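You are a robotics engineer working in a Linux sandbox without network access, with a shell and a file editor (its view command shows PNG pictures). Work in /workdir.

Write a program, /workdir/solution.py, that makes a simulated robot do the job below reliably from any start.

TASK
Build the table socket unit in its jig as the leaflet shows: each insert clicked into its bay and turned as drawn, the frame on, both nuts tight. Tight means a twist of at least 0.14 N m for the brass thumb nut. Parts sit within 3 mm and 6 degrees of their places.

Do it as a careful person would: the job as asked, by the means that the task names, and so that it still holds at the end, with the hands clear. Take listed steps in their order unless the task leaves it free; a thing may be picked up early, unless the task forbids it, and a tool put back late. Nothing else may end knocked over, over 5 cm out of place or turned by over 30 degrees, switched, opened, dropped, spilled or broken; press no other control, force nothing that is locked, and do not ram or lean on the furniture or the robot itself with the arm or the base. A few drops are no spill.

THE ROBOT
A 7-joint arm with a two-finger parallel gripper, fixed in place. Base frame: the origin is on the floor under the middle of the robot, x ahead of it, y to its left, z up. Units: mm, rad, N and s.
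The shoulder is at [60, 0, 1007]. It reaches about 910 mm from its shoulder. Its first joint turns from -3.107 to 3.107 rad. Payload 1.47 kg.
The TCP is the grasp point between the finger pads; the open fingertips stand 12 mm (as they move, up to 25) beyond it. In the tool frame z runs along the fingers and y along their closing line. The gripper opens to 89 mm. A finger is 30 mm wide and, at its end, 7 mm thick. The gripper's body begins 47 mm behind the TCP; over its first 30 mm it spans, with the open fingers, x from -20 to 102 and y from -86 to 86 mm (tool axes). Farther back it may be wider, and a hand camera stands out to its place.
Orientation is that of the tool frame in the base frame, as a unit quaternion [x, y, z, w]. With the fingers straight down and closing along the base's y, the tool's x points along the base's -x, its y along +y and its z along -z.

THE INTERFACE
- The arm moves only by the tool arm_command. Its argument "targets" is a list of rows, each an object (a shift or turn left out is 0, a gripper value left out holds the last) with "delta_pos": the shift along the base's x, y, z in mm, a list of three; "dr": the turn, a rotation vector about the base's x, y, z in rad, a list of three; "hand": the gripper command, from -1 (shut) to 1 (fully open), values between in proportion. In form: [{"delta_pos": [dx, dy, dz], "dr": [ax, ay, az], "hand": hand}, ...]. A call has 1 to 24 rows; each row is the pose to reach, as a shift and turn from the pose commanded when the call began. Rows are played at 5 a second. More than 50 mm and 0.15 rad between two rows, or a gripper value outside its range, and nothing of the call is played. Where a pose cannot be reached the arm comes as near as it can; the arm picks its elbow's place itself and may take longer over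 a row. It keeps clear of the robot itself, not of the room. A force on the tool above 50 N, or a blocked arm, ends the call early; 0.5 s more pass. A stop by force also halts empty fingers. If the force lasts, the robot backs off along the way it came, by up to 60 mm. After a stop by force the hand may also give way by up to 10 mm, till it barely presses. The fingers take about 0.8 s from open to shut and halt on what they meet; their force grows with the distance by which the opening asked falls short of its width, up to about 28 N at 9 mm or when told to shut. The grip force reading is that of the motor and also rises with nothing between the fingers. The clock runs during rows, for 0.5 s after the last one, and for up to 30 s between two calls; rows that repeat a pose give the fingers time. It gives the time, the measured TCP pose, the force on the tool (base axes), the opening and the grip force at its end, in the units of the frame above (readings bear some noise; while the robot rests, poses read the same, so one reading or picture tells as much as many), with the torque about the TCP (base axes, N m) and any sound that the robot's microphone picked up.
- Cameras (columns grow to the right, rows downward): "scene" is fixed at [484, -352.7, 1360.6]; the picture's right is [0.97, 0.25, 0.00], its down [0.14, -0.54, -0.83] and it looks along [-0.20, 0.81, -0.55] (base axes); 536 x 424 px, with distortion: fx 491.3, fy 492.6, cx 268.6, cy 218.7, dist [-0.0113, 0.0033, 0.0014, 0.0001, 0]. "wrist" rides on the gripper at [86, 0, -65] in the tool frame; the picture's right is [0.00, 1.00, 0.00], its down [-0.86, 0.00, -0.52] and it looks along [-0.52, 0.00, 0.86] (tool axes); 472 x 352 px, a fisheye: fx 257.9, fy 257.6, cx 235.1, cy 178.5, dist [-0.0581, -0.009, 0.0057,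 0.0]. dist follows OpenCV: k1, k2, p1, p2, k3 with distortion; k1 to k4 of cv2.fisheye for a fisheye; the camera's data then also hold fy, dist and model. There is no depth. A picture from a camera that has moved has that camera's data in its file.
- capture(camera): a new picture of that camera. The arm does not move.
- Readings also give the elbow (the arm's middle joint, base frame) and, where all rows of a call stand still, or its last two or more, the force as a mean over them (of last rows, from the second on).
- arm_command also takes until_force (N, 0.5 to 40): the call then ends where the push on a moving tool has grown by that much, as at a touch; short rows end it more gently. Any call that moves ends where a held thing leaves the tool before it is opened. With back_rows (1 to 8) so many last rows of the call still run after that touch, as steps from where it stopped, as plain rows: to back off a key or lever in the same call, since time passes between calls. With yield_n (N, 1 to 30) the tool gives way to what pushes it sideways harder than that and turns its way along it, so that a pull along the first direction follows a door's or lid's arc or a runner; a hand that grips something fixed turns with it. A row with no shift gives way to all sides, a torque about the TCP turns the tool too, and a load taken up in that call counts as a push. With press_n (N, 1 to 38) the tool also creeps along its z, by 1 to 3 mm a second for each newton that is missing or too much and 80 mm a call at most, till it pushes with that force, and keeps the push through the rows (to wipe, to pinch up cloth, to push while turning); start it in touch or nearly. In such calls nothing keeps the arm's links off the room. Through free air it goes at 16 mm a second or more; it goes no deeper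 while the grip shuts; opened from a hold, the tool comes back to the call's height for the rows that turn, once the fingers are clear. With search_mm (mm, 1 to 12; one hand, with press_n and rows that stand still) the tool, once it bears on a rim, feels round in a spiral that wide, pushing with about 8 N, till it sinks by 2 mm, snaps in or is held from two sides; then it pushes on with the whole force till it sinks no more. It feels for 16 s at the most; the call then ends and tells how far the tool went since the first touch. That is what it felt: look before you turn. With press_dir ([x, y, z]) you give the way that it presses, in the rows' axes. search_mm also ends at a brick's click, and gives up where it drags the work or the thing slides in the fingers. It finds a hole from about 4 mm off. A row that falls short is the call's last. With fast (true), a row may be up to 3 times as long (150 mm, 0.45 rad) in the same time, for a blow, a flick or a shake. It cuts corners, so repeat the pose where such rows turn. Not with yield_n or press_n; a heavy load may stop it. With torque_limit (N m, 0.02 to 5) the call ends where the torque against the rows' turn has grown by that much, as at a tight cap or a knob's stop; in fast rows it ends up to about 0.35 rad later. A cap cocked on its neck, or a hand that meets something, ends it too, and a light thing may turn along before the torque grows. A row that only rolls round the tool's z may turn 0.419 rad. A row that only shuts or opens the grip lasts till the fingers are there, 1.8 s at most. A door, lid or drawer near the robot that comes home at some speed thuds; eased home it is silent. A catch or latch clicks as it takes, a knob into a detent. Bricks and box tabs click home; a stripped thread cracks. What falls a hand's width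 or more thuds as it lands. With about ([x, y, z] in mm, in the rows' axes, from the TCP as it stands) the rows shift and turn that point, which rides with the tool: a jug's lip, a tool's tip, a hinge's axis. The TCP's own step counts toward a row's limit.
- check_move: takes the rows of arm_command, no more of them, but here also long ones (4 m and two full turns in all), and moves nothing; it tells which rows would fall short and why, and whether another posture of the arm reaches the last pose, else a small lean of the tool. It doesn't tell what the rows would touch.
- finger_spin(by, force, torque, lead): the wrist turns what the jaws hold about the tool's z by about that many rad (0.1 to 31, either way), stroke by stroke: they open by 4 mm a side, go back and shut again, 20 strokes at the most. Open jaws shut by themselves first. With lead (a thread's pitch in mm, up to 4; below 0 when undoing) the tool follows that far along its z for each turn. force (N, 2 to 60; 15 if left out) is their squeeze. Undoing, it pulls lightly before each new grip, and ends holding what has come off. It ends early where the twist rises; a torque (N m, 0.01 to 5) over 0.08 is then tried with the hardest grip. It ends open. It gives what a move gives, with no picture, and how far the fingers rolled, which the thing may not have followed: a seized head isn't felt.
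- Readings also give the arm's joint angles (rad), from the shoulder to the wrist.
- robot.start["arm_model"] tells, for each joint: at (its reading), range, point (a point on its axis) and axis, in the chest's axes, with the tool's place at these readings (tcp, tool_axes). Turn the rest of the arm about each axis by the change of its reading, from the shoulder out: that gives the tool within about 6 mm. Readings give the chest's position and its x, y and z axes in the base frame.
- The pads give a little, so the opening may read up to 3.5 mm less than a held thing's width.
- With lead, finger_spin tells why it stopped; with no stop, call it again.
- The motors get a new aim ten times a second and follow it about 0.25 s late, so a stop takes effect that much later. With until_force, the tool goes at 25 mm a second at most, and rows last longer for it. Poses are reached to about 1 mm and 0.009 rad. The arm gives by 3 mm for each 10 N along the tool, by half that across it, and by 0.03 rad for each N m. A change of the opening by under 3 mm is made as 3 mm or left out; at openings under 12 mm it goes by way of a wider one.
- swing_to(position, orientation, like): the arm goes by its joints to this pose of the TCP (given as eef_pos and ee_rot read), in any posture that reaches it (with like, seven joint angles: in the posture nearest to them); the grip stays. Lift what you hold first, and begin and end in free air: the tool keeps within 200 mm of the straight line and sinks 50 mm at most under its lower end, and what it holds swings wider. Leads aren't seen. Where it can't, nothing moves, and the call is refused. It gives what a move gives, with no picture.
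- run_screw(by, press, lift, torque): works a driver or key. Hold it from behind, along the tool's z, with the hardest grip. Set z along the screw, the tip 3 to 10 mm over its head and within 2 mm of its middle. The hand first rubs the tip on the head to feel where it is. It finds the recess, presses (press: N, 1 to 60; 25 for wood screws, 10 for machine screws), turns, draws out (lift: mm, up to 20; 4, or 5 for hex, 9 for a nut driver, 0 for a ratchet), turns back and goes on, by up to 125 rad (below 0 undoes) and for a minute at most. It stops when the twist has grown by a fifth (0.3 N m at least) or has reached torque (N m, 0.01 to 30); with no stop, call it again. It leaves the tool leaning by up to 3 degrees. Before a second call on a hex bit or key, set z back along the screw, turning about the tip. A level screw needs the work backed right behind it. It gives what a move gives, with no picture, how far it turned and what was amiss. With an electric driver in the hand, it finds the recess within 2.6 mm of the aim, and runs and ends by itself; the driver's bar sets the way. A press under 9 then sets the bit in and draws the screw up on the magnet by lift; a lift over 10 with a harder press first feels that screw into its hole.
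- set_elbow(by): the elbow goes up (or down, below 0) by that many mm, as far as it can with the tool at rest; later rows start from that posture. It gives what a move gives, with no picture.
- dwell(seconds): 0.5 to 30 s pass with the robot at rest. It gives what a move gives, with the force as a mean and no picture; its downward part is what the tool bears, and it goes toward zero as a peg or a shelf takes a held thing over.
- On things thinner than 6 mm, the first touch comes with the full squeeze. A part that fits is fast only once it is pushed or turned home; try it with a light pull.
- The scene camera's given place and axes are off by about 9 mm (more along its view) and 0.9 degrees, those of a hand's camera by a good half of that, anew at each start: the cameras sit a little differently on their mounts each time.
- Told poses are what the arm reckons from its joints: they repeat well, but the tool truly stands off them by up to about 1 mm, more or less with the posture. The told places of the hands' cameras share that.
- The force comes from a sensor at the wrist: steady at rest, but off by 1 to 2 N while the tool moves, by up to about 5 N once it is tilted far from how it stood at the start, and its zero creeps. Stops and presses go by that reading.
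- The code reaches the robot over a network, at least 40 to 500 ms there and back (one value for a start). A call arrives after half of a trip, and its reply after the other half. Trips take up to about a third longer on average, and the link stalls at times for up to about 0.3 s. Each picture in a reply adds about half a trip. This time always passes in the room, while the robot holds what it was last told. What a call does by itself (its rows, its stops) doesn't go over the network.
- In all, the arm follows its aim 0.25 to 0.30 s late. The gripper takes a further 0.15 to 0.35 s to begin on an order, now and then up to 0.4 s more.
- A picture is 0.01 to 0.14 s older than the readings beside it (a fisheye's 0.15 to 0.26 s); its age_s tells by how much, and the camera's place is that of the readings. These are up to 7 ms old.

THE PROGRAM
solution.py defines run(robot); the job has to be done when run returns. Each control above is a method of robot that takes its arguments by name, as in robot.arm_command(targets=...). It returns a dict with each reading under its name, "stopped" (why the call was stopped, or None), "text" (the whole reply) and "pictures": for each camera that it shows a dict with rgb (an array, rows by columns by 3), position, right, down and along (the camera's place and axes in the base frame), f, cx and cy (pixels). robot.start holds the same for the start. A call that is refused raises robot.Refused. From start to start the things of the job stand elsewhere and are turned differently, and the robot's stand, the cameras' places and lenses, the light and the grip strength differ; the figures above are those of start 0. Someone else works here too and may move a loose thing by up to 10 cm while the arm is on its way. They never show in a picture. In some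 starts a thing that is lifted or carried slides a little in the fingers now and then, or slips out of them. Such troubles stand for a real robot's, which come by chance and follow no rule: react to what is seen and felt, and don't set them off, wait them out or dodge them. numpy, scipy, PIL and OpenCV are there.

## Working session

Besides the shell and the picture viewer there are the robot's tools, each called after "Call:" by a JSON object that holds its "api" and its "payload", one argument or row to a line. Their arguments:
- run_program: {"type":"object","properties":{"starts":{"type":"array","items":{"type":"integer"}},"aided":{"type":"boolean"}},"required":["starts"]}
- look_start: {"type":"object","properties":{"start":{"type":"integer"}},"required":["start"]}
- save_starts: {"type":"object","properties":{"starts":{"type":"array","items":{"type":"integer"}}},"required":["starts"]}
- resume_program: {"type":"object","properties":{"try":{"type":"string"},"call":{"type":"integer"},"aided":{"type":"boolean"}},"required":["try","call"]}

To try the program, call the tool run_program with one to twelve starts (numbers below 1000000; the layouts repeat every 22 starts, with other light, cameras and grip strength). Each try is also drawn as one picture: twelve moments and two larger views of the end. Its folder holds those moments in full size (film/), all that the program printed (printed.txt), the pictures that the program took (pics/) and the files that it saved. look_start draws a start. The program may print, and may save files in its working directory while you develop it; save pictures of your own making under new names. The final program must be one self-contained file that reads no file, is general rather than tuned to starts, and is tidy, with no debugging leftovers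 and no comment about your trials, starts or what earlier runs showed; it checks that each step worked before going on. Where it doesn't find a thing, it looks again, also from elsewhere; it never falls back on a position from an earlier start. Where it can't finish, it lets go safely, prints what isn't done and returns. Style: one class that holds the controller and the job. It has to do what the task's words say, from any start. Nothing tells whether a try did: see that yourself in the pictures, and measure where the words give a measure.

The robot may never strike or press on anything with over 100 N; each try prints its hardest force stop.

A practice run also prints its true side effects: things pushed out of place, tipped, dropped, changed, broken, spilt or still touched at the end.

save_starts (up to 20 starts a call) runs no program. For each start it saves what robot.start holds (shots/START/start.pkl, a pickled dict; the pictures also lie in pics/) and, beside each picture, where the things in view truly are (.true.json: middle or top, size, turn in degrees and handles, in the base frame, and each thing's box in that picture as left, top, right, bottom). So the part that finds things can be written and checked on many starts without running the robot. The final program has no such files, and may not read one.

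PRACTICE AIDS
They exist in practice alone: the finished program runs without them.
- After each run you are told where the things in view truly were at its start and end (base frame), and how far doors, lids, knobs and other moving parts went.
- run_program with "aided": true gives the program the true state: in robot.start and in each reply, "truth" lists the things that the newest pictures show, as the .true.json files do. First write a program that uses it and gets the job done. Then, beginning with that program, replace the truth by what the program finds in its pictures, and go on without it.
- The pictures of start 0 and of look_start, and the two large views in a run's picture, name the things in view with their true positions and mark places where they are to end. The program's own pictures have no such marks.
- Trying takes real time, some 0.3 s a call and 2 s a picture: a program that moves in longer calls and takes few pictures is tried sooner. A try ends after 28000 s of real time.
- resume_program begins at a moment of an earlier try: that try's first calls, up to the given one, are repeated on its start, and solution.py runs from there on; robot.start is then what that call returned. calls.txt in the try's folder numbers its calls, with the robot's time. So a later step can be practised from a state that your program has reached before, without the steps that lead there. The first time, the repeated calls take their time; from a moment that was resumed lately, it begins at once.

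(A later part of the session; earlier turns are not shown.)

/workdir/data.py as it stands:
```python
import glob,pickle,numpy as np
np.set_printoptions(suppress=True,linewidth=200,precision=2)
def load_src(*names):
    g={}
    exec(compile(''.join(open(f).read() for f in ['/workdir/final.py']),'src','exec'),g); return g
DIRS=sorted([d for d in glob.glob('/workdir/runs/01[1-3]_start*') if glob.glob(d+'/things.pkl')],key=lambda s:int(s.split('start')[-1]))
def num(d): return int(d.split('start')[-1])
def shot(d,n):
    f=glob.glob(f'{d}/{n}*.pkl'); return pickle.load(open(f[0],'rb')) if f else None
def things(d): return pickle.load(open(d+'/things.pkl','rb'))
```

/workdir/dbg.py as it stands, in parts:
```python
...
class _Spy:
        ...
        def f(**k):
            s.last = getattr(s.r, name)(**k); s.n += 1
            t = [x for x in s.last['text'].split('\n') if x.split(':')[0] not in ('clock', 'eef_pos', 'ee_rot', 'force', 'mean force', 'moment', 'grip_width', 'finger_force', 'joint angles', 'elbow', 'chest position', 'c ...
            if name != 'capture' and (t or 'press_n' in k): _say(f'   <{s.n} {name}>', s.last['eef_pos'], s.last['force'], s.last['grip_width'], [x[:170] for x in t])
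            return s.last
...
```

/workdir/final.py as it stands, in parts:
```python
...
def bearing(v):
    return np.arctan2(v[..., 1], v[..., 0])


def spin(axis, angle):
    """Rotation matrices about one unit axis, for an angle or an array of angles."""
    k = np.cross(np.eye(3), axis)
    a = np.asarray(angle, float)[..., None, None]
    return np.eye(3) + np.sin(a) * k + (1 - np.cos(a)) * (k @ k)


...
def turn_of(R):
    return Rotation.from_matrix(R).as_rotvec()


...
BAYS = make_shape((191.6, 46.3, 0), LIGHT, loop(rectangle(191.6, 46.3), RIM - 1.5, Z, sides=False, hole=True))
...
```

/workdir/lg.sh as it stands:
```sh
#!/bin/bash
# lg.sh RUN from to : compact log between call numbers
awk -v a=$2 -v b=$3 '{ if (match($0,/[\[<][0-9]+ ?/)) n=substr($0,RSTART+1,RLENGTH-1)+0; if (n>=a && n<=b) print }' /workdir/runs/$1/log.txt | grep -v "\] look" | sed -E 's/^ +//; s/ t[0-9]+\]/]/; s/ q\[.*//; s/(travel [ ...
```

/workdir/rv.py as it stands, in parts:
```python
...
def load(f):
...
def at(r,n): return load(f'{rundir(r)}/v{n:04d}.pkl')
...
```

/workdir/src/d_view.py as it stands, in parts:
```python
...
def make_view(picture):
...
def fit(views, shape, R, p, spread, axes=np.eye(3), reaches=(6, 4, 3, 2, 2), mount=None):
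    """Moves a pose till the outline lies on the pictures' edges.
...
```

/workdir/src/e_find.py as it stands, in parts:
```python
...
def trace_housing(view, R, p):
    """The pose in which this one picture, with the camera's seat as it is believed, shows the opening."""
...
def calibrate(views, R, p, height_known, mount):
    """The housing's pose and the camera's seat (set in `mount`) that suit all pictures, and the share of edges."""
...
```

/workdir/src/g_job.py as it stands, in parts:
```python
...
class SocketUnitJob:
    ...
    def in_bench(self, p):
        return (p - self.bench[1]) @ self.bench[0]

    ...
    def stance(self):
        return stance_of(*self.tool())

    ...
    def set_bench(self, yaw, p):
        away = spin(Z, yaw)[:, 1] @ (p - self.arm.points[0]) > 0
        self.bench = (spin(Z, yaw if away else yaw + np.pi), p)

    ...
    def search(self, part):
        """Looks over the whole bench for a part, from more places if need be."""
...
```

View /workdir/tmp/v.png

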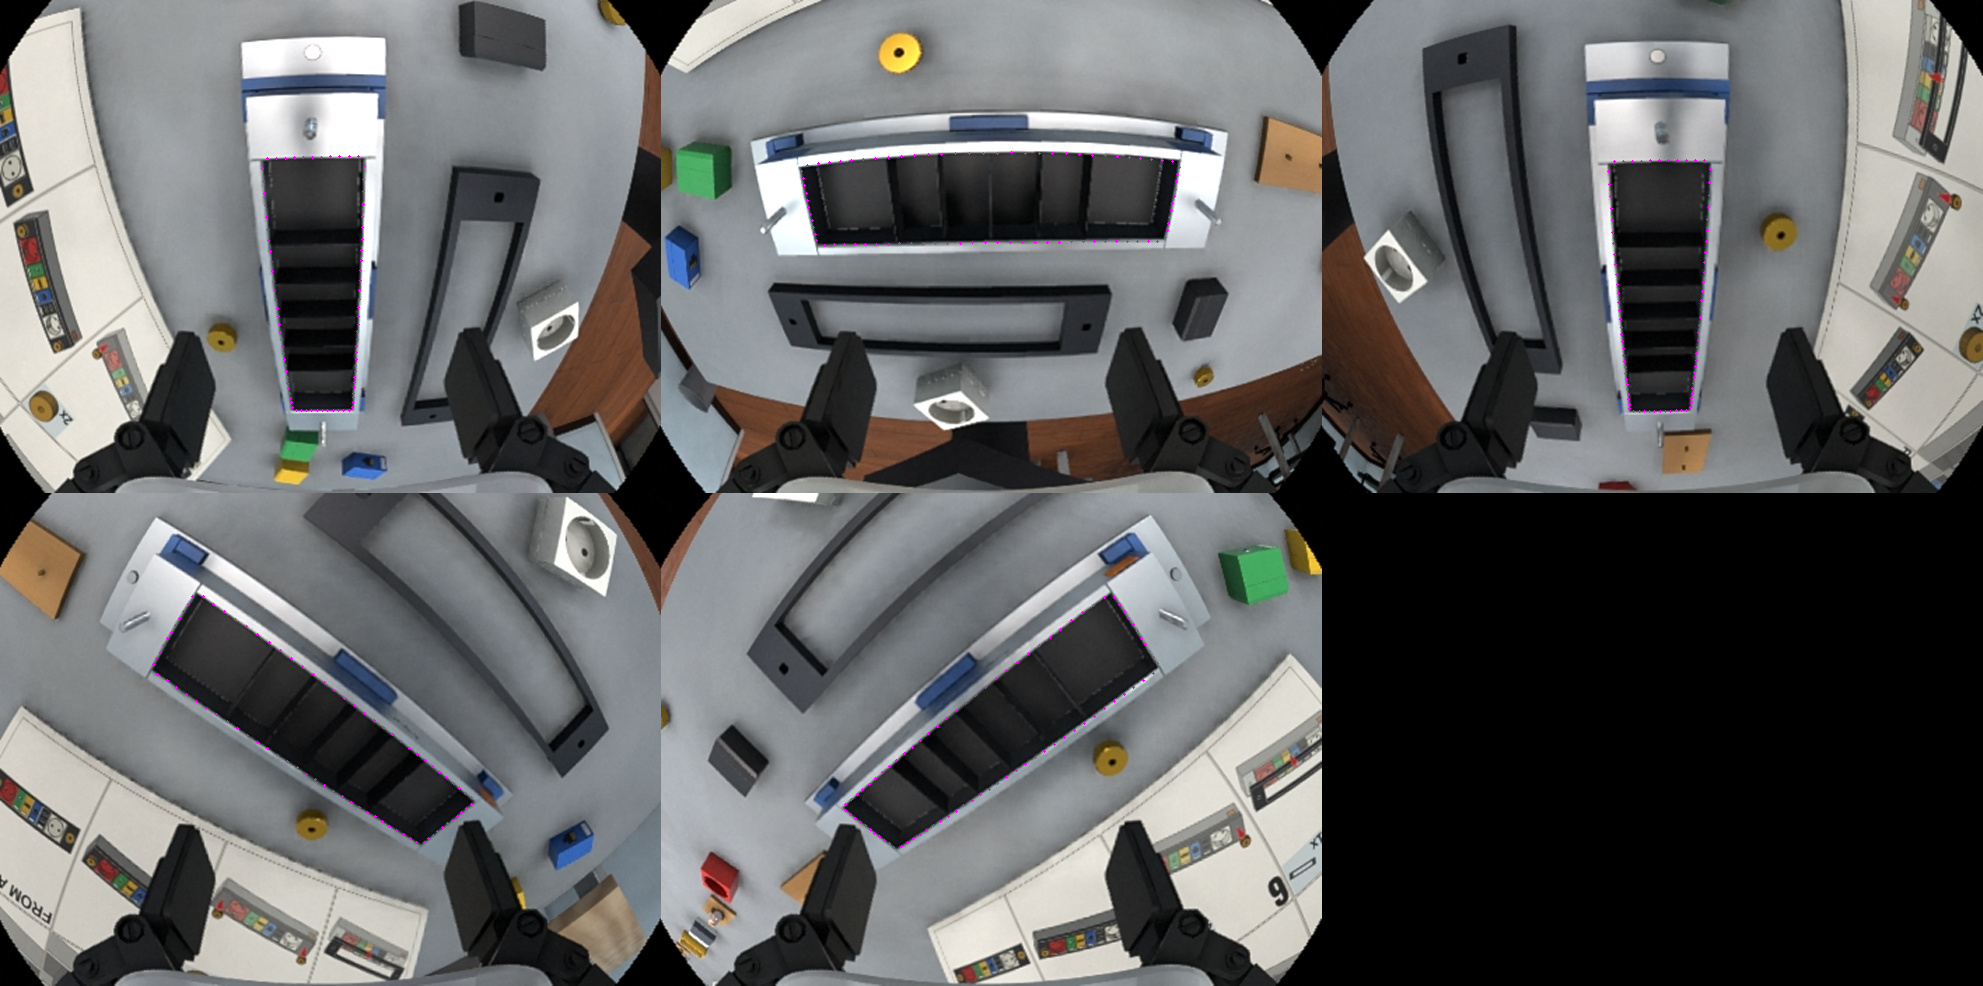

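```bash
cd /workdir && cat > t_cal4.py <<'E'
from rv import *
import sys,time,re
for d in sorted(glob.glob('runs/'+sys.argv[1])):
  log=open(d+'/log.txt').read(); end=int(re.search(r'\[(\d+) t\d+\] measure_housing',log).group(1)); lf=int(re.search(r'\[(\d+) t\d+\] find_leaflet',log).group(1))
  fs=sorted(glob.glob(d+'/v*.pkl')); J=[(int(f[-8:-4]),*load(f)) for f in fs[:13]]; z=J[-1][1].bench[1][2]
  J=[j for j in J if j[0]<end][1:]; job=J[0][1]; job.mount[:]=0
  for n,j,v,tr in J: v.mount=job.mount
  S=[v for n,j,v,tr in J if n<=lf]; C=[v for n,j,v,tr in J if n>lf]
  T=[t for t in J[0][3] if t['name']=='socket housing'][0]
  for V,h in ((S,10),(S+C,10),(C,.05)):
    if h<1: job.bench[1][2]=z
    R,p,s=calibrate(V,*job.bench,h,job.mount); job.set_bench(bearing(R[:,0]),p)
  print(d,(p-[*T['centre'][:2],740]).round(1))
  for n,j,v,tr in J:
    Rv,pv,s=fit([v],BAYS,R,p,(3,3,3,.001,.001,.03),R,(4,3,2,2))
    print('  ',n,job.in_bench(pv).round(1),np.degrees(turn_of(Rv@R.T)[2]).round(2),round(s,2),np.array(j.reading['joint angles']).round(2))
E
python t_cal4.py '016_start[345]'; ./lg.sh 016_start4 0 45 | head -40
```

```text
runs/016_start3 [-0.7  0.3  1. ]
   7 [ 1.3 -0.  -1.3] -0.02 1.0 [ 1.03 -0.4   0.43  2.42 -0.27  0.66  0.85]
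   9 [ 0.4 -0.1 -1. ] 0.02 1.0 [ 0.99 -0.73 -0.22  2.7  -0.24  0.63  0.14]
   12 [-2.5  1.3 -4.4] -0.06 1.0 [ 0.66 -0.35 -0.55  2.37  0.25  0.68 -0.87]
   14 [-0.   0.1  0.1] -0.02 1.0 [ 0.58  0.26  0.2   2.   -0.07  0.89  1.6 ]
   16 [0.4 0.3 1.3] 0.05 1.0 [ 0.46  0.19  0.41  2.11 -0.09  0.86  0.13]
   18 [-0.2  0.2  0.6] -0.04 1.0 [ 0.37  0.32  0.61  1.98 -0.24  0.91 -1.25]
   21 [-0.1  0.  -0.3] -0.07 1.0 [ 0.8   0.28  0.06  1.96 -0.02  0.9   2.52]
   25 [ 0.3 -0.  -0.1] 0.11 1.0 [ 0.18  0.37  0.73  1.95 -0.3   0.94 -2.16]
runs/016_start4 [ 1.7 -0.4  1.1]
   6 [ 0.6 -0.5 -4. ] 0.04 1.0 [ 0.87 -0.09  0.47  2.2  -0.42  0.61  0.85]
   8 [-0.6 -0.3 -0.3] -0.07 1.0 [ 0.9  -0.34 -0.13  2.48 -0.05  0.46  0.  ]
   10 [-1.5  1.2 -1.6] -0.17 1.0 [ 0.92 -0.05 -0.7   2.14  0.44  0.62 -0.9 ]
   12 [ 0.1 -0.1  0.4] -0.15 1.0 [ 1.15  0.62 -0.49  1.57  0.32  1.04  1.36]
   14 [-0.5  1.   1.2] 0.57 0.99 [ 1.02  0.49 -0.22  1.7   0.13  0.96 -0.02]
   16 [ 0.3 -0.   0.1] -0.05 1.0 [ 0.86  0.58  0.07  1.55 -0.05  1.02 -1.41]
   19 [-0.3  0.2 -0.2] -0.04 0.99 [ 1.32  0.7  -0.65  1.5   0.46  1.09  2.24]
   23 [ 0.2  0.  -0.5] 0.09 0.99 [ 0.66  0.61  0.23  1.51 -0.16  1.04 -2.3 ]
runs/016_start5 [0.3 1.1 1.2]
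   6 [-0.4  0.5 -0.2] 0.08 1.0 [ 1.08  0.02  0.37  2.02 -0.51  0.73  0.98]
   8 [-0.1 -0.   0.1] -0.0 1.0 [ 1.01 -0.34 -0.11  2.43 -0.19  0.52  0.26]
   10 [-1.4  0.1 -3.4] -0.02 1.0 [ 1.1  -0.23 -0.76  2.25  0.16  0.57 -0.59]
   12 [-0.   0.   0.1] 0.01 1.0 [ 1.14  0.58 -0.37  1.55  0.23  1.05  1.5 ]
   14 [-0.2  0.2  0.5] -0.0 1.0 [ 0.98  0.48 -0.06  1.66  0.03  1.    0.12]
   16 [-0.2 -0.1  0.9] 0.01 1.0 [ 0.83  0.61  0.21  1.48 -0.13  1.08 -1.28]
   19 [-0.2  0.  -0.3] -0.05 1.0 [ 1.3   0.66 -0.51  1.46  0.35  1.11  2.37]
   23 [ 0.3  0.1 -0.3] 0.06 1.0 [ 0.68  0.63  0.33  1.46 -0.22  1.09 -2.17]
[3] travel (0.0 -130.0 280.0|90.0 31.0) -> True w88.8
[4] find_jig -> None [464.29 452.64 728.06] -44.40 mount [0. 0. 0.] [0. 0. 0.] sense 1 fixtures 0
[5] travel (-220.0 -130.0 280.0|90.0 31.0) -> True w88.8
[7] travel (40.0 -130.0 280.0|90.0 31.0) -> True w88.8
[9] travel (300.0 -130.0 280.0|90.0 31.0) -> True w88.8
[10] find_leaflet . -> None [466.61 452.32 727.24] -45.20 mount [-0.08 0.18 -0.32] [0.22 0.13 0.75] sense 1 fixtures 3 [-17.01 252.01 47.42]
[11] travel (45.0 -0.0 135.0|0.0 0.0) -> True w88.8
[13] travel (0.0 -25.0 135.0|90.0 0.0) -> True w88.8
[15] travel (-45.0 0.0 135.0|-180.0 0.0) -> True w88.8
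[18] travel (-0.0 10.0 135.0|-50.0 0.0) -> True w88.8
[22] travel (-0.0 10.0 135.0|-130.0 0.0) -> True w88.8
[26] travel (0.0 0.0 71.7|0.0 0.0) -> True w50.0
<27 arm_command> [464.9, 454.0, 802.8] [-0.5, -0.4, 0.8] 49.6 ["stopped in row 9: the force on the tool changed by as much as was asked; the commanded pose now lies on the row's line, as far
[27] feel_down (0.0 0.0 51.7|0.0 0.0) 3.00 1.50 -> False at(-0.1 0.4 62.6|-0.0 0.0) F[-0.5, -0.4, 0.8] w49.6
[29] measure_housing . -> None [469.77 450.58 741.11] -43.82 mount [ 2.7 -0.33 -8.11] [ 0.36 0.63 -0.28] sense 1 fixtures 10
[29] identify . . -> None 
green [-197.3 25.8 11. ] z[0.31 0.95 0. ] y[-0.95 0.31 -0. ] s0.94
yellow [-273.3 41. 11. ] z[ 0.37 0.93 -0. ] y[-0.93 0.37 -0. ] s0.96
face [ -46.9 -102.2 5.9] z[ 0. -0. 1.] y[-0.02 -1. -0. ] s0.98
left [ 215.2 -204.9 7. ] z[-0. 0. 1.] y[ 0.47 -0.88 0. ] s0.97
right [-45.2 75.4 7. ] z[0. 0. 1.] y[-0.7 -0.72 0. ] s0.95
[31] travel (377.8 -59.9 109.3|-1.2 0.0) -> True w88.8
[32] find_near . red 0.55 -> True red [361.8 -65.2 15.8] z[-0. 0. 1.] y[ 0.26 -0.96 0. ] s0.94
[32] locate red -> None red [361.8 -65.2 15.8] z[-0. 0. 1.] y[ 0.26 -0.96 0. ] s0.94 read=True
[34] travel (361.8 -65.2 75.3|-164.7 0.0) -> True w88.8
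[35] find_near . nut 0.65 -> False nut [245.2 26.7 4. ] z[ 0. -0. 1.] y[ 0. -1. -0.] s0.84
[35] pick red fit(361.8 -65.2 45.3|-164.7 0.0)o61.015837610848344 -> False at(361.6 -65.0 75.6|-164.8 0.0) F[-0.1, 0.2, -0.1] w88.8
[36] travel (352.4 -67.5 109.1|-166.2 0.0) -> True w88.8
[37] find_near . nut 0.65 -> False nut [245.2 26.7 4. ] z[ 0. -0. 1.] y[ 0. -1. -0.] s0.84
[37] find_near . red 0.55 -> True red [371.5 -55.5 15.7] z[0. 0. 1.] y[-0.97 -0.26 0. ] s0.96
[37] locate red -> None red [371.5 -55.5 15.7] z[0. 0. 1.] y[-0.26 0.97 -0. ] s0.96 read=True
[39] travel (371.5 -55.5 75.2|15.0 0.0) -> True w88.8
[40] pick red fit(371.5 -55.5 45.2|15.0 0.0)o61.000428726126636 -> False at(371.3 -55.4 75.0|15.2 -0.4) F[-0.1, 0.1, -0.3] w88.8
[41] travel (380.9 -53.2 109.0|13.8 0.0) -> True w88.8
[42] find_near . red 0.55 -> True red [363.2 -66.2 15.7] z[-0. -0. 1.] y[ 0.26 -0.96 -0. ] s0.95
[42] locate red -> None red [363.2 -66.2 15.7] z[-0. -0. 1.] y[ 0.26 -0.96 -0. ] s0.95 read=True
[44] travel (363.2 -66.2 75.2|-164.8 0.0) -> True w88.8
[45] find_near . nut 0.65 -> False nut [245.2 26.7 4. ] z[ 0. -0. 1.] y[ 0. -1. -0.] s0.84
[45] pick red fit(363.2 -66.2 45.2|-164.8 0.0)o61.00168724012072 -> False at(362.7 -66.1 75.7|-164.9 0.1) F[0.1, 0.0, -0.5] w88.8
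```

```bash
cd /workdir && grep -E "^ *\[(11|13|15|18|22) " runs/016_start4/log.txt; head -30 runs/016_start4/calls.txt | cut -c1-150; python - <<'E'
from rv import *
for n in (12,14,16,19,23):
    job,v,tr=at('016_start4',n); s=pickle.load(open(f'runs/016_start4/v{n:04d}.pkl','rb'))
    st=job.stance(); print(n,job.in_bench(st[:3]),np.degrees(st[3]-bearing(job.bench[0][:,0])),np.degrees(st[4]),s['pic'].get('age_s'),job.reading['clock'],job.reading['joint angles'])
E
```

```text
 [11 t23] travel (45.0 -0.0 135.0|0.0 0.0) -> True at(45.0 -0.2 134.3|0.0 -0.1) F[-0.1, 0.1, -0.1] w88.8 q[ 1.15  0.62 -0.49  1.57  0.33  1.04  1.36]
 [13 t27] travel (0.0 -25.0 135.0|90.0 0.0) -> True at(-0.3 -24.8 136.1|90.1 0.3) F[0.0, 0.2, 0.7] w88.8 q[ 1.02  0.49 -0.21  1.7   0.13  0.96 -0.02]
 [15 t32] travel (-45.0 0.0 135.0|-180.0 0.0) -> True at(-44.5 0.3 134.5|179.8 -0.1) F[0.2, -0.1, 0.1] w88.8 q[ 0.86  0.58  0.07  1.55 -0.05  1.02 -1.41]
 [18 t41] travel (-0.0 10.0 135.0|-50.0 0.0) -> True at(-0.5 9.7 134.8|-50.1 -0.2) F[0.1, 0.1, 0.1] w88.8 q[ 1.32  0.7  -0.65  1.5   0.46  1.09  2.24]
 [22 t52] travel (-0.0 10.0 135.0|-130.0 0.0) -> True at(0.3 9.5 135.0|-129.9 0.1) F[0.4, 0.0, 0.1] w88.8 q[ 0.66  0.61  0.23  1.51 -0.16  1.04 -2.3 ]
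1 1.3 s arm_command
2 6.4 s arm_command
3 7.8 s arm_command
4 7.9 s capture
5 10.9 s arm_command
6 11.0 s capture
7 14.1 s arm_command
8 14.2 s capture
9 17.3 s arm_command
10 17.4 s capture
11 22.7 s arm_command
12 22.8 s capture
13 27.4 s arm_command
14 27.5 s capture
15 32.0 s arm_command
16 32.1 s capture
17 37.2 s arm_command
18 41.3 s arm_command
19 41.3 s capture
20 46.4 s arm_command
21 51.5 s arm_command
22 52.5 s arm_command
23 52.6 s capture
24 54.5 s arm_command
25 59.6 s arm_command
26 64.2 s arm_command
27 66.6 s arm_command
28 68.2 s arm_command
29 69.6 s arm_command
30 101.5 s arm_command
12 [ 44.98  -0.15 134.26] 0.020728175623342476 -0.14986337893306934 0.222 22.7 [1.15, 0.618, -0.492, 1.569, 0.325, 1.037, 1.356]
14 [ -0.33 -24.77 136.06] 90.12149282227344 0.299403347818243 0.222 27.4 [1.023, 0.489, -0.215, 1.703, 0.126, 0.958, -0.023]
16 [-44.47   0.32 134.46] 179.80934633482354 -0.10567028118049152 0.221 32.0 [0.859, 0.581, 0.068, 1.546, -0.047, 1.016, -1.41]
19 [ -0.45   9.73 134.76] -50.068833039405085 -0.16185351143616555 0.212 41.3 [1.321, 0.7, -0.649, 1.503, 0.457, 1.091, 2.238]
23 [  0.25   9.45 134.96] -129.87161337629917 0.12435187154903006 0.212 52.5 [0.658, 0.614, 0.234, 1.508, -0.157, 1.044, -2.297]
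```

```bash
cd /workdir && cat > solution.py <<'E'
import pickle
def run(robot):
    a=robot.capture(camera='wrist')['pictures']['wrist']
    robot.dwell(seconds=1.0)
    b=robot.capture(camera='wrist')['pictures']['wrist']
    pickle.dump((a,b),open('ab.pkl','wb'))
E
```

```text
(no output)
```

Call:
{"api": "resume_program", "payload": {
  "try": "016_start4",
  "call": 13,
  "aided": true
}}

```text
start 4: the program ran to its end; ended at 29 s after 3 calls; force stops 0; side effects: none; picture: runs/017_start4/film.png
truly, at the start (base frame, mm): face frame middle [363.0, 412.0, 746.0], turned -46.0 degrees; white mains insert middle [317.0, 351.0, 756.0], turned 162.0 degrees; black charging insert middle [514.0, 269.0, 751.0], turned -44.0 degrees; blue network insert middle [247.0, 616.0, 751.0], turned -72.0 degrees; yellow video insert middle [303.0, 684.0, 751.0], turned -156.0 degrees; green audio insert middle [347.0, 618.0, 751.0], turned -151.0 degrees; red mains insert middle [692.0, 154.0, 756.0], turned -30.0 degrees; brass thumb nut middle [491.0, 539.0, 747.0], turned 80.0 degrees; brass thumb nut middle [480.0, 164.0, 747.0], turned -17.0 degrees; socket housing middle [470.0, 456.0, 773.0], turned -45.0 degrees; nut board middle [665.0, 304.0, 747.0], turned -45.0 degrees
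truly, at the end (base frame, mm): face frame middle [363.0, 412.0, 746.0], turned -46.0 degrees; white mains insert middle [317.0, 351.0, 756.0], turned 162.0 degrees; black charging insert middle [514.0, 269.0, 751.0], turned -44.0 degrees; blue network insert middle [247.0, 616.0, 751.0], turned -72.0 degrees; yellow video insert middle [303.0, 684.0, 751.0], turned -156.0 degrees; green audio insert middle [347.0, 618.0, 751.0], turned -151.0 degrees; red mains insert middle [692.0, 154.0, 756.0], turned -30.0 degrees; brass thumb nut middle [491.0, 539.0, 747.0], turned 80.0 degrees; brass thumb nut middle [480.0, 164.0, 747.0], turned -17.0 degrees; socket housing middle [470.0, 456.0, 773.0], turned -45.0 degrees; leaflet middle [616.0, 621.0, 873.0], turned -39.0 degrees; nut board middle [665.0, 304.0, 747.0], turned -45.0 degrees
```

```bash
cd /workdir && python - <<'E'
from rv import *
a,b=pickle.load(open('runs/017_start4/ab.pkl','rb'))
job,v,tr=at('016_start4',14)
for pic in (a,b):
    w=make_view(pic); w.mount=np.array([1.1,-5.1,-12.6,.005,0,.017])
    R=spin(Z,np.radians(-45)); p=np.array([470,456,740.])
    R,p,s=trace_housing(w,R,p); print(p,np.degrees(bearing(R[:,0])),s,pic['age_s'],w.place)
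E
```

```text
[473.24 458.17 742.17] -44.98344929472309 0.9743998932977144 0.192 [510.3 496.3 928. ]
[473.45 456.72 742.1 ] -45.48163581971799 0.9987432921628948 0.219 [510.4 496.1 927.9]
```

```bash
cd /workdir && for s in 3 5 6; do echo == $s; cat runs/016_start$s/printed.txt | tail -4; grep -E "lower_into|touch|click_home|check_hold" runs/016_start$s/log.txt | sed -E 's/^ +//; s/ t[0-9]+\]/]/; s/ +/ /g' | cut -c1-170; done
```

```text
== 3
face frame: fitted
Stopping: the left thumb nut does not get tight
Not done: left thumb nut, right thumb nut
clock 880.3 calls 382 cpu 49
[48] lower_into (73.0 0.0 85.6|0.0 0.0) 15.00 7.00 -> 14.89 at(72.6 0.1 70.7|0.3 -0.1) F[0.5, 0.0, 0.0] w44.8
[58] click_home red -0.78 -> None at(72.7 4.9 84.8|0.2 0.0) F[0.3, 0.0, 0.0] w30.0
[76] lower_into (-72.7 -0.0 84.5|-180.0 0.0) 15.00 7.00 -> 15.20 at(-72.5 0.1 69.3|-179.9 -0.0) F[0.6, 0.0, -0.3] w44.8
[84] click_home white 2.36 -> None at(-73.1 2.5 85.5|180.0 0.1) F[0.6, -0.5, 0.0] w30.3
[136] lower_into (-12.3 -0.0 86.9|90.0 -0.2) 9.18 7.00 -> 9.18 at(-11.7 -0.1 77.7|90.1 0.1) F[1.1, 0.1, 0.1] w22.6
[147] click_home blue 0.79 -> None at(-12.5 1.6 84.6|90.2 0.6) F[0.8, -0.2, 0.1] w0.0
[182] lower_into (-36.9 0.8 87.9|90.0 -0.3) 10.18 7.00 -> 9.67 at(-36.9 0.3 78.2|90.0 -0.2) F[0.8, -0.2, -0.3] w22.6
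[192] click_home black 0.79 -> None at(-36.8 1.9 84.6|89.7 -0.0) F[0.8, -0.3, -0.1] w0.0
[242] lower_into (36.9 0.4 87.3|90.0 0.0) 9.58 7.00 -> 9.08 at(36.8 0.2 78.2|89.9 -0.4) F[0.7, -0.2, 0.2] w22.6
[251] click_home green 0.78 -> None at(36.7 2.0 85.0|90.0 0.2) F[0.6, -0.5, 0.2] w0.0
[302] lower_into (12.3 0.9 87.2|90.0 -0.3) 9.54 7.00 -> 9.63 at(13.2 0.3 77.6|90.0 -0.1) F[-0.2, -0.7, -0.3] w22.6
[311] click_home yellow 0.79 -> None at(12.4 0.3 85.1|90.0 -0.1) F[0.5, -0.3, -0.2] w0.0
[323] check_hold -> True share 0.79 pitch -0.6 slide [ 0.33 0. -0.69] load [-17.27 -0. 18.28]
[329] lower_into (-17.3 0.0 86.3|-180.0 -0.0) 24.00 5.00 -> 18.99 at(-17.6 0.1 67.3|-179.8 -0.2) F[0.2, -0.8, 0.1] w58.1
[335] touch -97 51.00 0.79 8.00 -> -0.31 
[340] touch 97 51.00 0.79 8.00 -> -0.51 
[369] check_hold -> True share 0.70 pitch 0.0 slide [-0.01 0. -0.83] load [ 0.53 0. 22.51]
[375] lower_into (-112.6 -0.5 91.5|123.9 0.3) 7.20 5.00 -> 3.52 at(-111.9 -0.9 88.0|123.6 0.4) F[1.6, -2.1, -0.8] w21.1
== 5
Stopping: the red mains insert does not go in
Not done: red mains insert, white mains insert, blue network insert, black charging insert, green audio insert, yellow video insert, face frame, left thumb nut, right thumb nut
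clock 805.6 calls 503 cpu 65
[61] lower_into (73.2 -0.0 84.4|-180.0 -0.0) 15.00 7.00 -> 0.61 at(73.1 0.2 83.8|179.8 -0.0) F[-0.1, 0.0, 0.2] w44.8
[68] lower_into (73.2 -0.0 84.4|-180.0 -0.0) 15.00 7.00 -> 0.21 at(72.6 0.6 84.2|-179.4 -0.3) F[-0.3, 0.0, 0.2] w44.8
[75] lower_into (74.5 0.0 84.4|-180.0 -0.0) 15.00 7.00 -> 0.31 at(74.6 -0.2 84.1|-180.0 -0.0) F[0.3, 0.4, 0.6] w44.8
[82] lower_into (71.9 -0.0 84.4|-180.0 -0.0) 15.00 7.00 -> 0.51 at(71.8 1.0 83.9|179.9 0.0) F[-0.3, 0.5, 0.7] w44.8
[89] lower_into (73.2 1.3 84.4|-180.0 -0.0) 15.00 7.00 -> 0.51 at(72.8 1.0 83.9|179.9 -0.0) F[-0.4, -0.1, 0.4] w44.8
[96] lower_into (73.2 -1.3 84.4|-180.0 -0.0) 15.00 7.00 -> 0.41 at(72.9 -0.8 84.0|179.9 -0.3) F[-0.1, 0.0, 0.4] w44.8
[103] lower_into (74.7 1.5 84.4|-180.0 -0.0) 15.00 7.00 -> 0.41 at(74.8 1.9 84.0|-179.8 0.0) F[-0.6, -0.1, 0.5] w44.8
[110] lower_into (71.7 -1.5 84.4|-180.0 -0.0) 15.00 7.00 -> 0.61 at(71.6 -1.3 83.8|179.7 0.0) F[-0.3, -0.1, 0.7] w44.8
[144] lower_into (73.3 -0.0 85.2|-180.0 -0.0) 15.00 7.00 -> 1.01 at(72.9 0.2 84.2|-179.6 0.0) F[-0.2, 0.3, 0.3] w45.1
[151] lower_into (73.3 -0.0 85.2|-180.0 -0.0) 15.00 7.00 -> 0.91 at(73.6 0.5 84.3|179.9 0.0) F[0.0, -0.4, 0.5] w44.8
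[158] lower_into (74.6 0.0 85.2|-180.0 -0.0) 15.00 7.00 -> 0.91 at(74.2 -0.4 84.3|179.9 0.0) F[-0.3, 0.4, 0.5] w44.8
[165] lower_into (72.0 -0.0 85.2|-180.0 -0.0) 15.00 7.00 -> 0.81 at(72.3 1.3 84.4|179.9 -0.1) F[-0.1, 0.0, 0.5] w44.8
[172] lower_into (73.3 1.3 85.2|-180.0 -0.0) 15.00 7.00 -> 0.81 at(73.3 1.4 84.4|179.9 0.0) F[-0.3, 0.0, 0.4] w44.8
[179] lower_into (73.3 -1.3 85.2|-180.0 -0.0) 15.00 7.00 -> 0.71 at(72.8 -1.5 84.5|179.9 0.3) F[-0.3, -0.6, 0.5] w44.8
[186] lower_into (74.8 1.5 85.2|-180.0 -0.0) 15.00 7.00 -> 0.81 at(74.6 2.0 84.4|179.8 0.0) F[-0.2, -0.2, 0.1] w44.8
[193] lower_into (71.8 -1.5 85.2|-180.0 -0.0) 15.00 7.00 -> 0.91 at(72.1 -1.1 84.3|179.8 -0.0) F[-0.4, -0.3, 0.0] w44.8
[223] lower_into (73.2 0.0 84.6|-180.0 0.0) 15.00 7.00 -> 0.55 at(74.1 0.5 84.1|-179.8 -0.3) F[-0.3, 0.0, 0.6] w44.8
[230] lower_into (73.2 0.0 84.6|-180.0 0.0) 15.00 7.00 -> 0.65 at(73.3 0.6 84.0|-180.0 -0.2) F[-0.3, -0.4, 0.4] w44.8
[234] lower_into (74.5 0.0 84.6|-180.0 0.0) 15.00 7.00 -> 0.75 at(74.6 0.6 83.9|-180.0 0.0) F[-0.4, -0.1, 0.4] w44.8
[239] lower_into (71.9 -0.0 84.6|-180.0 0.0) 15.00 7.00 -> 0.75 at(71.9 -0.0 83.9|-180.0 0.0) F[-0.2, -0.5, 0.3] w44.8
[246] lower_into (73.2 1.3 84.6|-180.0 0.0) 15.00 7.00 -> 0.55 at(73.5 1.5 84.1|-180.0 0.0) F[-0.4, -0.1, 0.5] w44.8
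[253] lower_into (73.2 -1.3 84.6|-180.0 0.0) 15.00 7.00 -> 0.65 at(73.8 -1.4 84.0|-179.8 -0.0) F[0.1, -0.2, 0.2] w44.8
[260] lower_into (74.7 1.5 84.6|-180.0 0.0) 15.00 7.00 -> 0.55 at(74.4 2.1 84.1|-179.8 -0.1) F[0.0, 0.0, 0.1] w44.8
[267] lower_into (71.7 -1.5 84.6|-180.0 0.0) 15.00 7.00 -> 0.65 at(71.3 -1.4 84.0|-180.0 -0.1) F[-0.4, 0.0, 0.5] w44.8
[300] lower_into (72.8 -0.0 84.7|-180.0 -0.0) 15.00 7.00 -> 0.59 at(73.1 0.4 84.1|179.8 -0.3) F[-0.2, -0.2, 1.1] w44.8
[307] lower_into (72.8 -0.0 84.7|-180.0 -0.0) 15.00 7.00 -> 0.69 at(73.1 0.7 84.0|179.9 -0.3) F[-0.2, 0.2, 0.6] w44.8
[314] lower_into (74.1 0.0 84.7|-180.0 -0.0) 15.00 7.00 -> 0.59 at(73.8 0.7 84.1|179.9 -0.1) F[-0.2, 0.3, 0.9] w44.8
[321] lower_into (71.5 -0.0 84.7|-180.0 -0.0) 15.00 7.00 -> 0.59 at(71.7 0.3 84.1|179.9 0.2) F[0.2, 0.2, 0.5] w44.8
[328] lower_into (72.8 1.3 84.7|-180.0 -0.0) 15.00 7.00 -> 0.59 at(73.2 1.9 84.1|179.9 -0.1) F[-0.7, 0.0, 0.3] w44.8
[335] lower_into (72.8 -1.3 84.7|-180.0 -0.0) 15.00 7.00 -> 0.39 at(73.6 -0.8 84.3|-180.0 -0.1) F[0.1, 0.1, 0.9] w44.8
[342] lower_into (74.3 1.5 84.7|-180.0 -0.0) 15.00 7.00 -> 0.59 at(74.3 1.4 84.1|179.6 0.4) F[-0.5, -0.2, 0.4] w44.8
[349] lower_into (71.3 -1.5 84.7|-180.0 -0.0) 15.00 7.00 -> 0.59 at(71.3 -1.1 84.1|-180.0 -0.3) F[0.0, 0.1, 0.6] w44.8
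[373] lower_into (72.6 0.0 85.3|-180.0 0.1) 15.00 7.00 -> 1.02 at(71.7 -0.2 84.3|-180.0 0.2) F[-0.9, 0.1, 0.3] w44.8
[380] lower_into (72.6 0.0 85.3|-180.0 0.1) 15.00 7.00 -> 1.02 at(72.5 -0.1 84.3|-180.0 -0.1) F[-0.4, 0.8, 0.4] w44.8
[387] lower_into (73.9 0.0 85.3|-180.0 0.1) 15.00 7.00 -> 1.02 at(73.6 0.3 84.3|-180.0 -0.1) F[0.2, 0.3, 0.4] w44.8
[394] lower_into (71.3 -0.0 85.3|-180.0 0.1) 15.00 7.00 -> 1.12 at(71.5 0.3 84.2|179.9 0.4) F[-0.3, 0.2, 0.8] w44.8
[401] lower_into (72.6 1.3 85.3|-180.0 0.1) 15.00 7.00 -> 1.02 at(72.5 0.8 84.3|179.9 0.0) F[-0.6, -0.4, 0.3] w44.8
[408] lower_into (72.6 -1.3 85.3|-180.0 0.1) 15.00 7.00 -> 1.02 at(73.3 -0.8 84.3|-179.6 0.1) F[-0.2, 0.5, 0.3] w44.8
[415] lower_into (74.1 1.5 85.3|-180.0 0.1) 15.00 7.00 -> 1.02 at(73.8 1.7 84.3|179.9 0.4) F[0.1, -0.2, 0.1] w44.8
[422] lower_into (71.1 -1.5 85.3|-180.0 0.1) 15.00 7.00 -> 0.92 at(71.4 -1.5 84.4|179.9 0.4) F[-0.1, 0.3, 0.1] w44.8
[445] lower_into (73.1 0.0 85.0|-180.0 0.0) 15.00 7.00 -> 1.86 at(72.7 -0.2 83.2|179.7 -0.1) F[-0.3, 0.1, 0.5] w44.8
[452] lower_into (73.1 0.0 85.0|-180.0 0.0) 15.00 7.00 -> 2.16 at(73.0 0.4 82.9|-179.8 0.1) F[-0.6, -0.2, 0.5] w44.8
[459] lower_into (74.4 0.0 85.0|-180.0 0.0) 15.00 7.00 -> 1.76 at(74.7 0.2 83.3|-179.8 0.3) F[-0.2, 0.0, 0.7] w44.8
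[466] lower_into (71.8 -0.0 85.0|-180.0 0.0) 15.00 7.00 -> 1.66 at(72.1 0.5 83.4|-179.8 0.2) F[-0.3, -0.3, 0.9] w44.8
[473] lower_into (73.1 1.3 85.0|-180.0 0.0) 15.00 7.00 -> 1.66 at(73.0 1.5 83.4|-179.8 -0.1) F[-0.1, 0.0, 0.1] w44.8
[480] lower_into (73.1 -1.3 85.0|-180.0 0.0) 15.00 7.00 -> 1.86 at(73.4 -1.5 83.2|179.8 0.2) F[-0.5, -0.1, 0.8] w44.8
[487] lower_into (74.6 1.5 85.0|-180.0 0.0) 15.00 7.00 -> 1.86 at(74.7 1.8 83.2|179.8 0.1) F[0.2, 0.3, 0.5] w44.8
[494] lower_into (71.6 -1.5 85.0|-180.0 0.0) 15.00 7.00 -> 1.86 at(71.0 -1.2 83.2|-180.0 -0.1) F[-0.1, 0.2, 0.5] w44.8
== 6
yellow video insert: fitted
Stopping: the frame does not lie flat
Not done: face frame, left thumb nut, right thumb nut
clock 818.6 calls 375 cpu 52
[62] lower_into (72.1 -0.0 84.5|-180.0 -0.2) 15.00 7.00 -> 15.87 at(71.9 -0.2 68.6|-179.7 -0.3) F[-0.3, 0.7, -0.2] w44.8
[73] click_home red 2.36 -> None at(73.8 1.0 84.4|-179.7 -0.1) F[-0.4, -0.5, -0.2] w30.4
[92] lower_into (-73.0 0.0 84.8|-180.0 0.1) 15.00 7.00 -> 14.41 at(-72.9 0.2 70.4|180.0 0.0) F[-0.4, -0.3, 0.1] w44.8
[100] click_home white 2.36 -> None at(-73.5 2.1 84.9|180.0 0.0) F[-0.3, 0.0, 0.3] w30.0
[150] lower_into (-12.3 0.2 87.3|90.0 -0.0) 9.58 7.00 -> 9.98 at(-12.4 0.7 77.3|90.0 -0.4) F[-0.3, 0.1, 0.0] w22.4
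[160] click_home blue 0.79 -> None at(-12.2 -0.1 82.0|90.0 -0.7) F[-0.8, 0.0, -0.7] w0.0
[216] lower_into (-36.9 0.2 87.7|90.0 0.0) 10.02 7.00 -> 10.12 at(-36.7 0.4 77.6|90.1 0.0) F[1.0, -0.4, -1.1] w22.4
[226] click_home black 0.79 -> None at(-36.2 -1.8 80.0|90.0 -0.9) F[-0.7, -0.3, -0.3] w0.0
[276] lower_into (36.9 0.2 87.6|90.0 -0.0) 9.88 7.00 -> 8.88 at(36.7 0.2 78.7|90.2 0.2) F[1.7, 0.4, 1.7] w22.4
[286] click_home green 0.79 -> None at(36.9 -1.0 80.5|90.2 -0.8) F[-0.6, -0.4, 0.2] w0.0
[339] lower_into (12.3 -0.0 87.1|90.0 0.0) 9.42 7.00 -> 9.22 at(12.2 -0.2 77.9|90.2 0.0) F[-0.4, -0.3, -0.2] w22.4
[349] click_home yellow 0.79 -> None at(12.2 -0.5 80.3|90.0 -0.9) F[-0.6, -0.4, 0.2] w0.0
[362] check_hold -> True share 0.74 pitch -0.4 slide [-0.16 -0. -0.16] load [-18. 0. 18.3]
[368] lower_into (-18.0 0.0 86.3|-180.0 -0.0) 24.00 5.00 -> 22.90 at(-17.2 -0.4 63.4|179.8 0.2) F[-0.7, -0.2, -0.3] w58.0
[374] touch -97 51.00 0.79 8.00 -> 2.69 
```

```bash
cd /workdir && W=330 ./lg.sh 016_start6 364 376; W=330 ./lg.sh 016_start3 369 382;  W=330 ./lg.sh 016_start2 330 420 | grep -vE "find_near|travel|locate" | head -60
```

```text
[364] feel_down (-18.0 0.0 90.3|-180.0 -0.0) -> True at(-17.9 0.4 90.4|179.8 -0.1) F[-0.4, -0.2, -1.0] w58.0
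[368] feel_down (-18.0 0.0 62.3|-180.0 -0.0) 5.00 1.50 -> True at(-17.2 -0.4 63.4|179.8 0.2) F[-0.7, -0.2, -0.3] w58.0
[368] lower_into (-18.0 0.0 86.3|-180.0 -0.0) 24.00 5.00 -> 22.90 at(-17.2 -0.4 63.4|179.8 0.2) F[-0.7, -0.2, -0.3] w58.0
[369] let_go 70.03 -> None 
[372] travel (-97.0 -0.0 105.4|90.0 0.0) -> True w0.0
[373] feel_down (-97.0 -0.0 80.4|90.0 0.0) 8.00 -> True at(-96.8 -0.2 80.0|90.2 0.0) F[-0.5, -0.1, 0.3] w0.0
<374 arm_command> [365.6, 560.6, 818.3] [-0.6, -0.9, 0.5] 0.0 ["stopped in row 7: the force on the tool changed by as much as was asked; the commanded pose now lies on the row's line, as far along as the tool got"]
[374] feel_down (-97.0 -0.0 71.4|90.0 0.0) 8.00 1.50 -> False at(-97.6 0.0 78.1|90.3 -0.0) F[-0.6, -0.9, 0.5] w0.0
[374] touch -97 51.00 0.79 8.00 -> 2.69 
red [376.2 72.3 16. ] z[-0. -0. 1.] y[-0.97 0.26 -0. ] s0.96
white [-232.8 -192.1 16. ] z[-0. -0. 1.] y[-0.3 -0.95 -0. ] s0.94
blue [-187.5 -106.4 11. ] z[-0.88 0.48 0. ] y[-0.48 -0.88 -0. ] s0.87
[369] check_hold -> True share 0.70 pitch 0.0 slide [-0.01 0. -0.83] load [ 0.53 0. 22.51]
[370] feel_down (-112.6 -0.5 102.5|123.9 0.3) -> True at(-113.0 -0.6 102.7|123.7 0.0) F[0.1, -0.4, 0.0] w21.1
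[371] feel_down (-112.6 -0.5 95.5|123.9 0.3) -> True at(-112.7 -0.6 95.6|124.1 0.4) F[0.2, -0.5, -0.1] w21.1
<375 arm_command> [319.5, 463.8, 829.0] [1.6, -2.1, -0.8] 21.1 ["stopped in row 7: the force on the tool changed by as much as was asked; the commanded pose now lies on the row's line, as far along as the tool got"]
[375] feel_down (-112.6 -0.5 84.3|123.9 0.3) 5.00 1.50 -> False at(-111.9 -0.9 88.0|123.6 0.4) F[1.6, -2.1, -0.8] w21.1
[375] lower_into (-112.6 -0.5 91.5|123.9 0.3) 7.20 5.00 -> 3.52 at(-111.9 -0.9 88.0|123.6 0.4) F[1.6, -2.1, -0.8] w21.1
<376 finger_spin> [315.3, 470.5, 831.5] [0.1, -0.4, 0.0] 0.0 ['fingers rolled: 3.491', 'strokes: 2', 'stopped: the grip shut on nothing']
<377 finger_spin> [315.3, 470.5, 831.5] [0.2, -0.6, 0.0] 0.0 ['fingers rolled: 0.0', 'strokes: 0', 'stopped: the jaws are shut, and hold nothing']
<378 finger_spin> [315.3, 470.5, 831.5] [0.2, -0.6, -0.1] 0.0 ['fingers rolled: 0.0', 'strokes: 0', 'stopped: the jaws are shut, and hold nothing']
<379 finger_spin> [315.3, 470.5, 831.5] [0.1, -0.6, 0.0] 0.0 ['fingers rolled: 0.0', 'strokes: 0', 'stopped: the jaws are shut, and hold nothing']
<380 finger_spin> [315.3, 470.5, 831.5] [0.1, -0.6, -0.1] 0.0 ['fingers rolled: 0.0', 'strokes: 0', 'stopped: the jaws are shut, and hold nothing']
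<381 finger_spin> [315.3, 470.5, 831.5] [0.2, -0.6, 0.0] 0.0 ['fingers rolled: 0.0', 'strokes: 0', 'stopped: the jaws are shut, and hold nothing']
[331] feel_down (-44.6 -162.3 29.7|176.8 0.0) -> True at(-44.6 -161.4 29.4|176.7 0.1) F[-0.2, 0.3, 0.0] w74.1
[332] feel_down (-44.6 -162.3 23.7|176.8 0.0) -> True at(-44.8 -163.2 24.3|177.2 -0.2) F[-0.1, 0.1, 0.0] w74.1
[333] pick face fit(-44.8 -161.7 23.8|176.7 0.0)o74.01421278036337 -> True at(-44.9 -163.1 24.7|177.0 -0.1) F[-0.1, 0.6, 0.4] w58.0
[335] check_hold -> True share 0.67 pitch -0.3 slide [ 0.91 -0. -0.26] load [-17.16 0. 19.03]
[336] feel_down (-17.2 0.0 98.0|-180.0 0.0) -> True at(-17.4 0.4 98.2|-179.7 -0.2) F[-0.1, 0.3, -1.0] w58.0
[337] feel_down (-17.2 0.0 91.0|-180.0 0.0) -> True at(-17.7 -0.0 91.1|179.8 0.4) F[-0.3, -0.1, -1.2] w58.0
[341] feel_down (-17.2 0.0 63.0|-180.0 0.0) 5.00 1.50 -> True at(-17.1 -0.0 63.6|-180.0 -0.1) F[-0.1, 0.3, 0.5] w58.0
[341] lower_into (-17.2 0.0 87.0|-180.0 0.0) 24.00 5.00 -> 23.44 at(-17.1 -0.0 63.6|-180.0 -0.1) F[-0.1, 0.3, 0.5] w58.0
[342] let_go 70.01 -> None 
[346] feel_down (-97.0 0.0 80.4|90.0 0.0) 8.00 -> True at(-96.9 -0.2 80.7|89.7 0.0) F[-0.3, 0.2, -0.3] w0.0
[347] feel_down (-97.0 0.0 71.4|90.0 0.0) 8.00 1.50 -> True at(-96.4 0.6 74.6|90.3 0.0) F[-2.1, -1.2, 5.3] w0.0
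[347] touch -97 51.00 0.00 8.00 -> -0.81 
[351] feel_down (97.0 -0.0 80.4|90.0 0.0) 8.00 -> True at(97.0 -0.2 80.0|89.6 -0.2) F[-0.3, 0.2, 0.0] w0.0
[352] feel_down (97.0 -0.0 71.4|90.0 0.0) 8.00 1.50 -> True at(96.7 0.3 74.8|90.2 0.1) F[-2.9, 0.3, 5.5] w0.0
[352] touch 97 51.00 0.00 8.00 -> -0.61 
[355] seat_frame face -> True 
[361] feel_down (-10.3 68.1 35.1|89.9 0.0) -> True at(-10.2 68.5 34.9|89.7 0.2) F[0.1, 0.0, 0.0] w37.2
[362] feel_down (-10.3 68.1 29.1|89.9 0.0) -> True at(-10.0 68.3 28.9|90.3 -0.3) F[-0.3, 0.4, -0.3] w37.2
[363] pick left fit(-10.2 67.9 29.2|89.9 0.0)o38.0 -> True at(-10.0 68.3 28.9|90.3 -0.3) F[-0.4, 0.4, -0.3] w22.0
[365] check_hold -> True share 0.76 pitch 0.0 slide [-0.01 -0. 0.2 ] load [-0.09 -0. 21.93]
[366] feel_down (-113.0 0.1 101.9|106.5 0.0) -> True at(-113.4 -0.4 101.6|106.8 0.0) F[-0.1, 0.3, -0.7] w22.0
[367] feel_down (-113.0 0.1 94.9|106.5 0.0) -> True at(-112.3 0.3 94.7|106.4 0.1) F[-0.3, 0.2, -0.5] w22.0
[371] feel_down (-113.0 0.1 83.7|106.5 0.0) 5.00 1.50 -> True at(-112.9 0.7 84.6|106.3 -0.3) F[1.2, -1.5, 0.2] w22.0
[371] lower_into (-113.0 0.1 90.9|106.5 0.0) 7.20 5.00 -> 6.34 at(-112.9 0.7 84.6|106.3 -0.3) F[1.2, -1.5, 0.2] w22.0
<372 finger_spin> [655.0, 252.4, 824.5] [0.3, 0.3, -0.3] 32.8 ['fingers rolled: 18.675', 'strokes: 7']
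<373 finger_spin> [655.2, 252.0, 823.1] [0.0, 0.4, -0.3] 32.8 ['fingers rolled: 15.533', 'strokes: 6']
<374 finger_spin> [655.2, 251.7, 822.8] [-0.1, 0.0, -0.3] 33.6 ['fingers rolled: 3.7', 'strokes: 4', 'stopped: the twist at the wrist rose to the torque asked for']
[377] feel_down (-113.0 0.0 94.4|135.7 0.0) 4.00 -> True at(-112.8 0.0 94.6|135.6 -0.4) F[0.1, 0.3, -0.2] w0.0
<378 arm_command> [655.0, 253.6, 829.3] [-0.6, 0.3, 0.5] 0.0 ["stopped in row 8: the force on the tool changed by as much as was asked; the commanded pose now lies on the row's line, as far along as the tool got"]
[378] feel_down (-113.0 0.0 85.4|135.7 0.0) 4.00 1.50 -> False at(-113.4 -0.3 88.6|135.6 0.1) F[-0.6, 0.3, 0.5] w0.0
[378] touch -113.00 65.00 0.80 4.00 -> -0.81 
[380] screw_nut left -> True at(-113.8 -0.4 118.3|135.7 0.2) F[0.0, 0.4, -0.7] w88.8
[387] feel_down (78.4 75.0 35.2|89.9 0.0) -> True at(77.8 75.6 35.2|89.7 0.3) F[-0.5, 0.4, -0.1] w37.7
[388] feel_down (78.4 75.0 29.2|89.9 0.0) -> True at(78.9 75.2 29.5|90.3 -0.3) F[-0.1, 0.1, -0.3] w37.7
[389] pick right fit(78.1 74.5 29.2|89.9 0.0)o38.0 -> True at(78.8 75.2 29.6|90.3 -0.3) F[-0.1, 0.2, -0.4] w21.6
[391] check_hold -> True share 0.76 pitch 0.0 slide [-0.01 -0. -0.03] load [-0.03 -0. 22.61]
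[392] feel_down (113.0 0.0 102.6|100.7 -0.0) -> True at(112.8 0.2 102.8|101.0 0.4) F[-0.3, 0.5, -0.7] w21.6
[393] feel_down (113.0 0.0 95.6|100.7 -0.0) -> True at(113.0 -0.1 95.5|101.0 -0.2) F[-0.4, 0.3, -0.3] w21.6
[397] feel_down (113.0 0.0 84.4|100.7 -0.0) 5.00 1.50 -> True at(112.2 0.3 85.2|100.5 0.3) F[-1.0, 0.2, 2.0] w21.6
[397] lower_into (113.0 0.0 91.6|100.7 -0.0) 7.20 5.00 -> 6.42 at(112.2 0.3 85.2|100.5 0.3) F[-1.0, 0.2, 2.0] w21.6
<398 finger_spin> [654.7, 27.9, 824.5] [-0.5, 0.4, -0.1] 32.3 ['fingers rolled: 19.024', 'strokes: 7']
<399 finger_spin> [654.3, 28.9, 822.6] [-0.4, 0.3, -0.3] 32.3 ['fingers rolled: 15.708', 'strokes: 6']
<400 finger_spin> [654.9, 28.9, 823.3] [-0.2, 0.5, -0.5] 32.3 ['fingers rolled: 3.176', 'strokes: 4', 'stopped: the twist at the wrist rose to the torque asked for']
[403] feel_down (113.0 -0.0 94.4|65.4 0.0) 4.00 -> True at(113.1 -0.9 93.6|65.4 0.1) F[-0.5, 0.2, 0.1] w0.0
<404 arm_command> [655.5, 27.2, 829.2] [-0.3, 0.1, 0.2] 0.0 ["stopped in row 7: the force on the tool changed by as much as was asked; the commanded pose now lies on the row's line, as far along as the tool got"]
[404] feel_down (113.0 -0.0 85.4|65.4 0.0) 4.00 1.50 -> False at(113.0 -0.1 88.5|65.4 0.1) F[-0.3, 0.1, 0.2] w0.0
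[404] touch 113.00 65.00 -0.43 4.00 -> -0.91 
[406] screw_nut right -> True at(113.4 0.0 118.3|65.4 0.1) F[-0.5, 0.3, -0.5] w88.8
```

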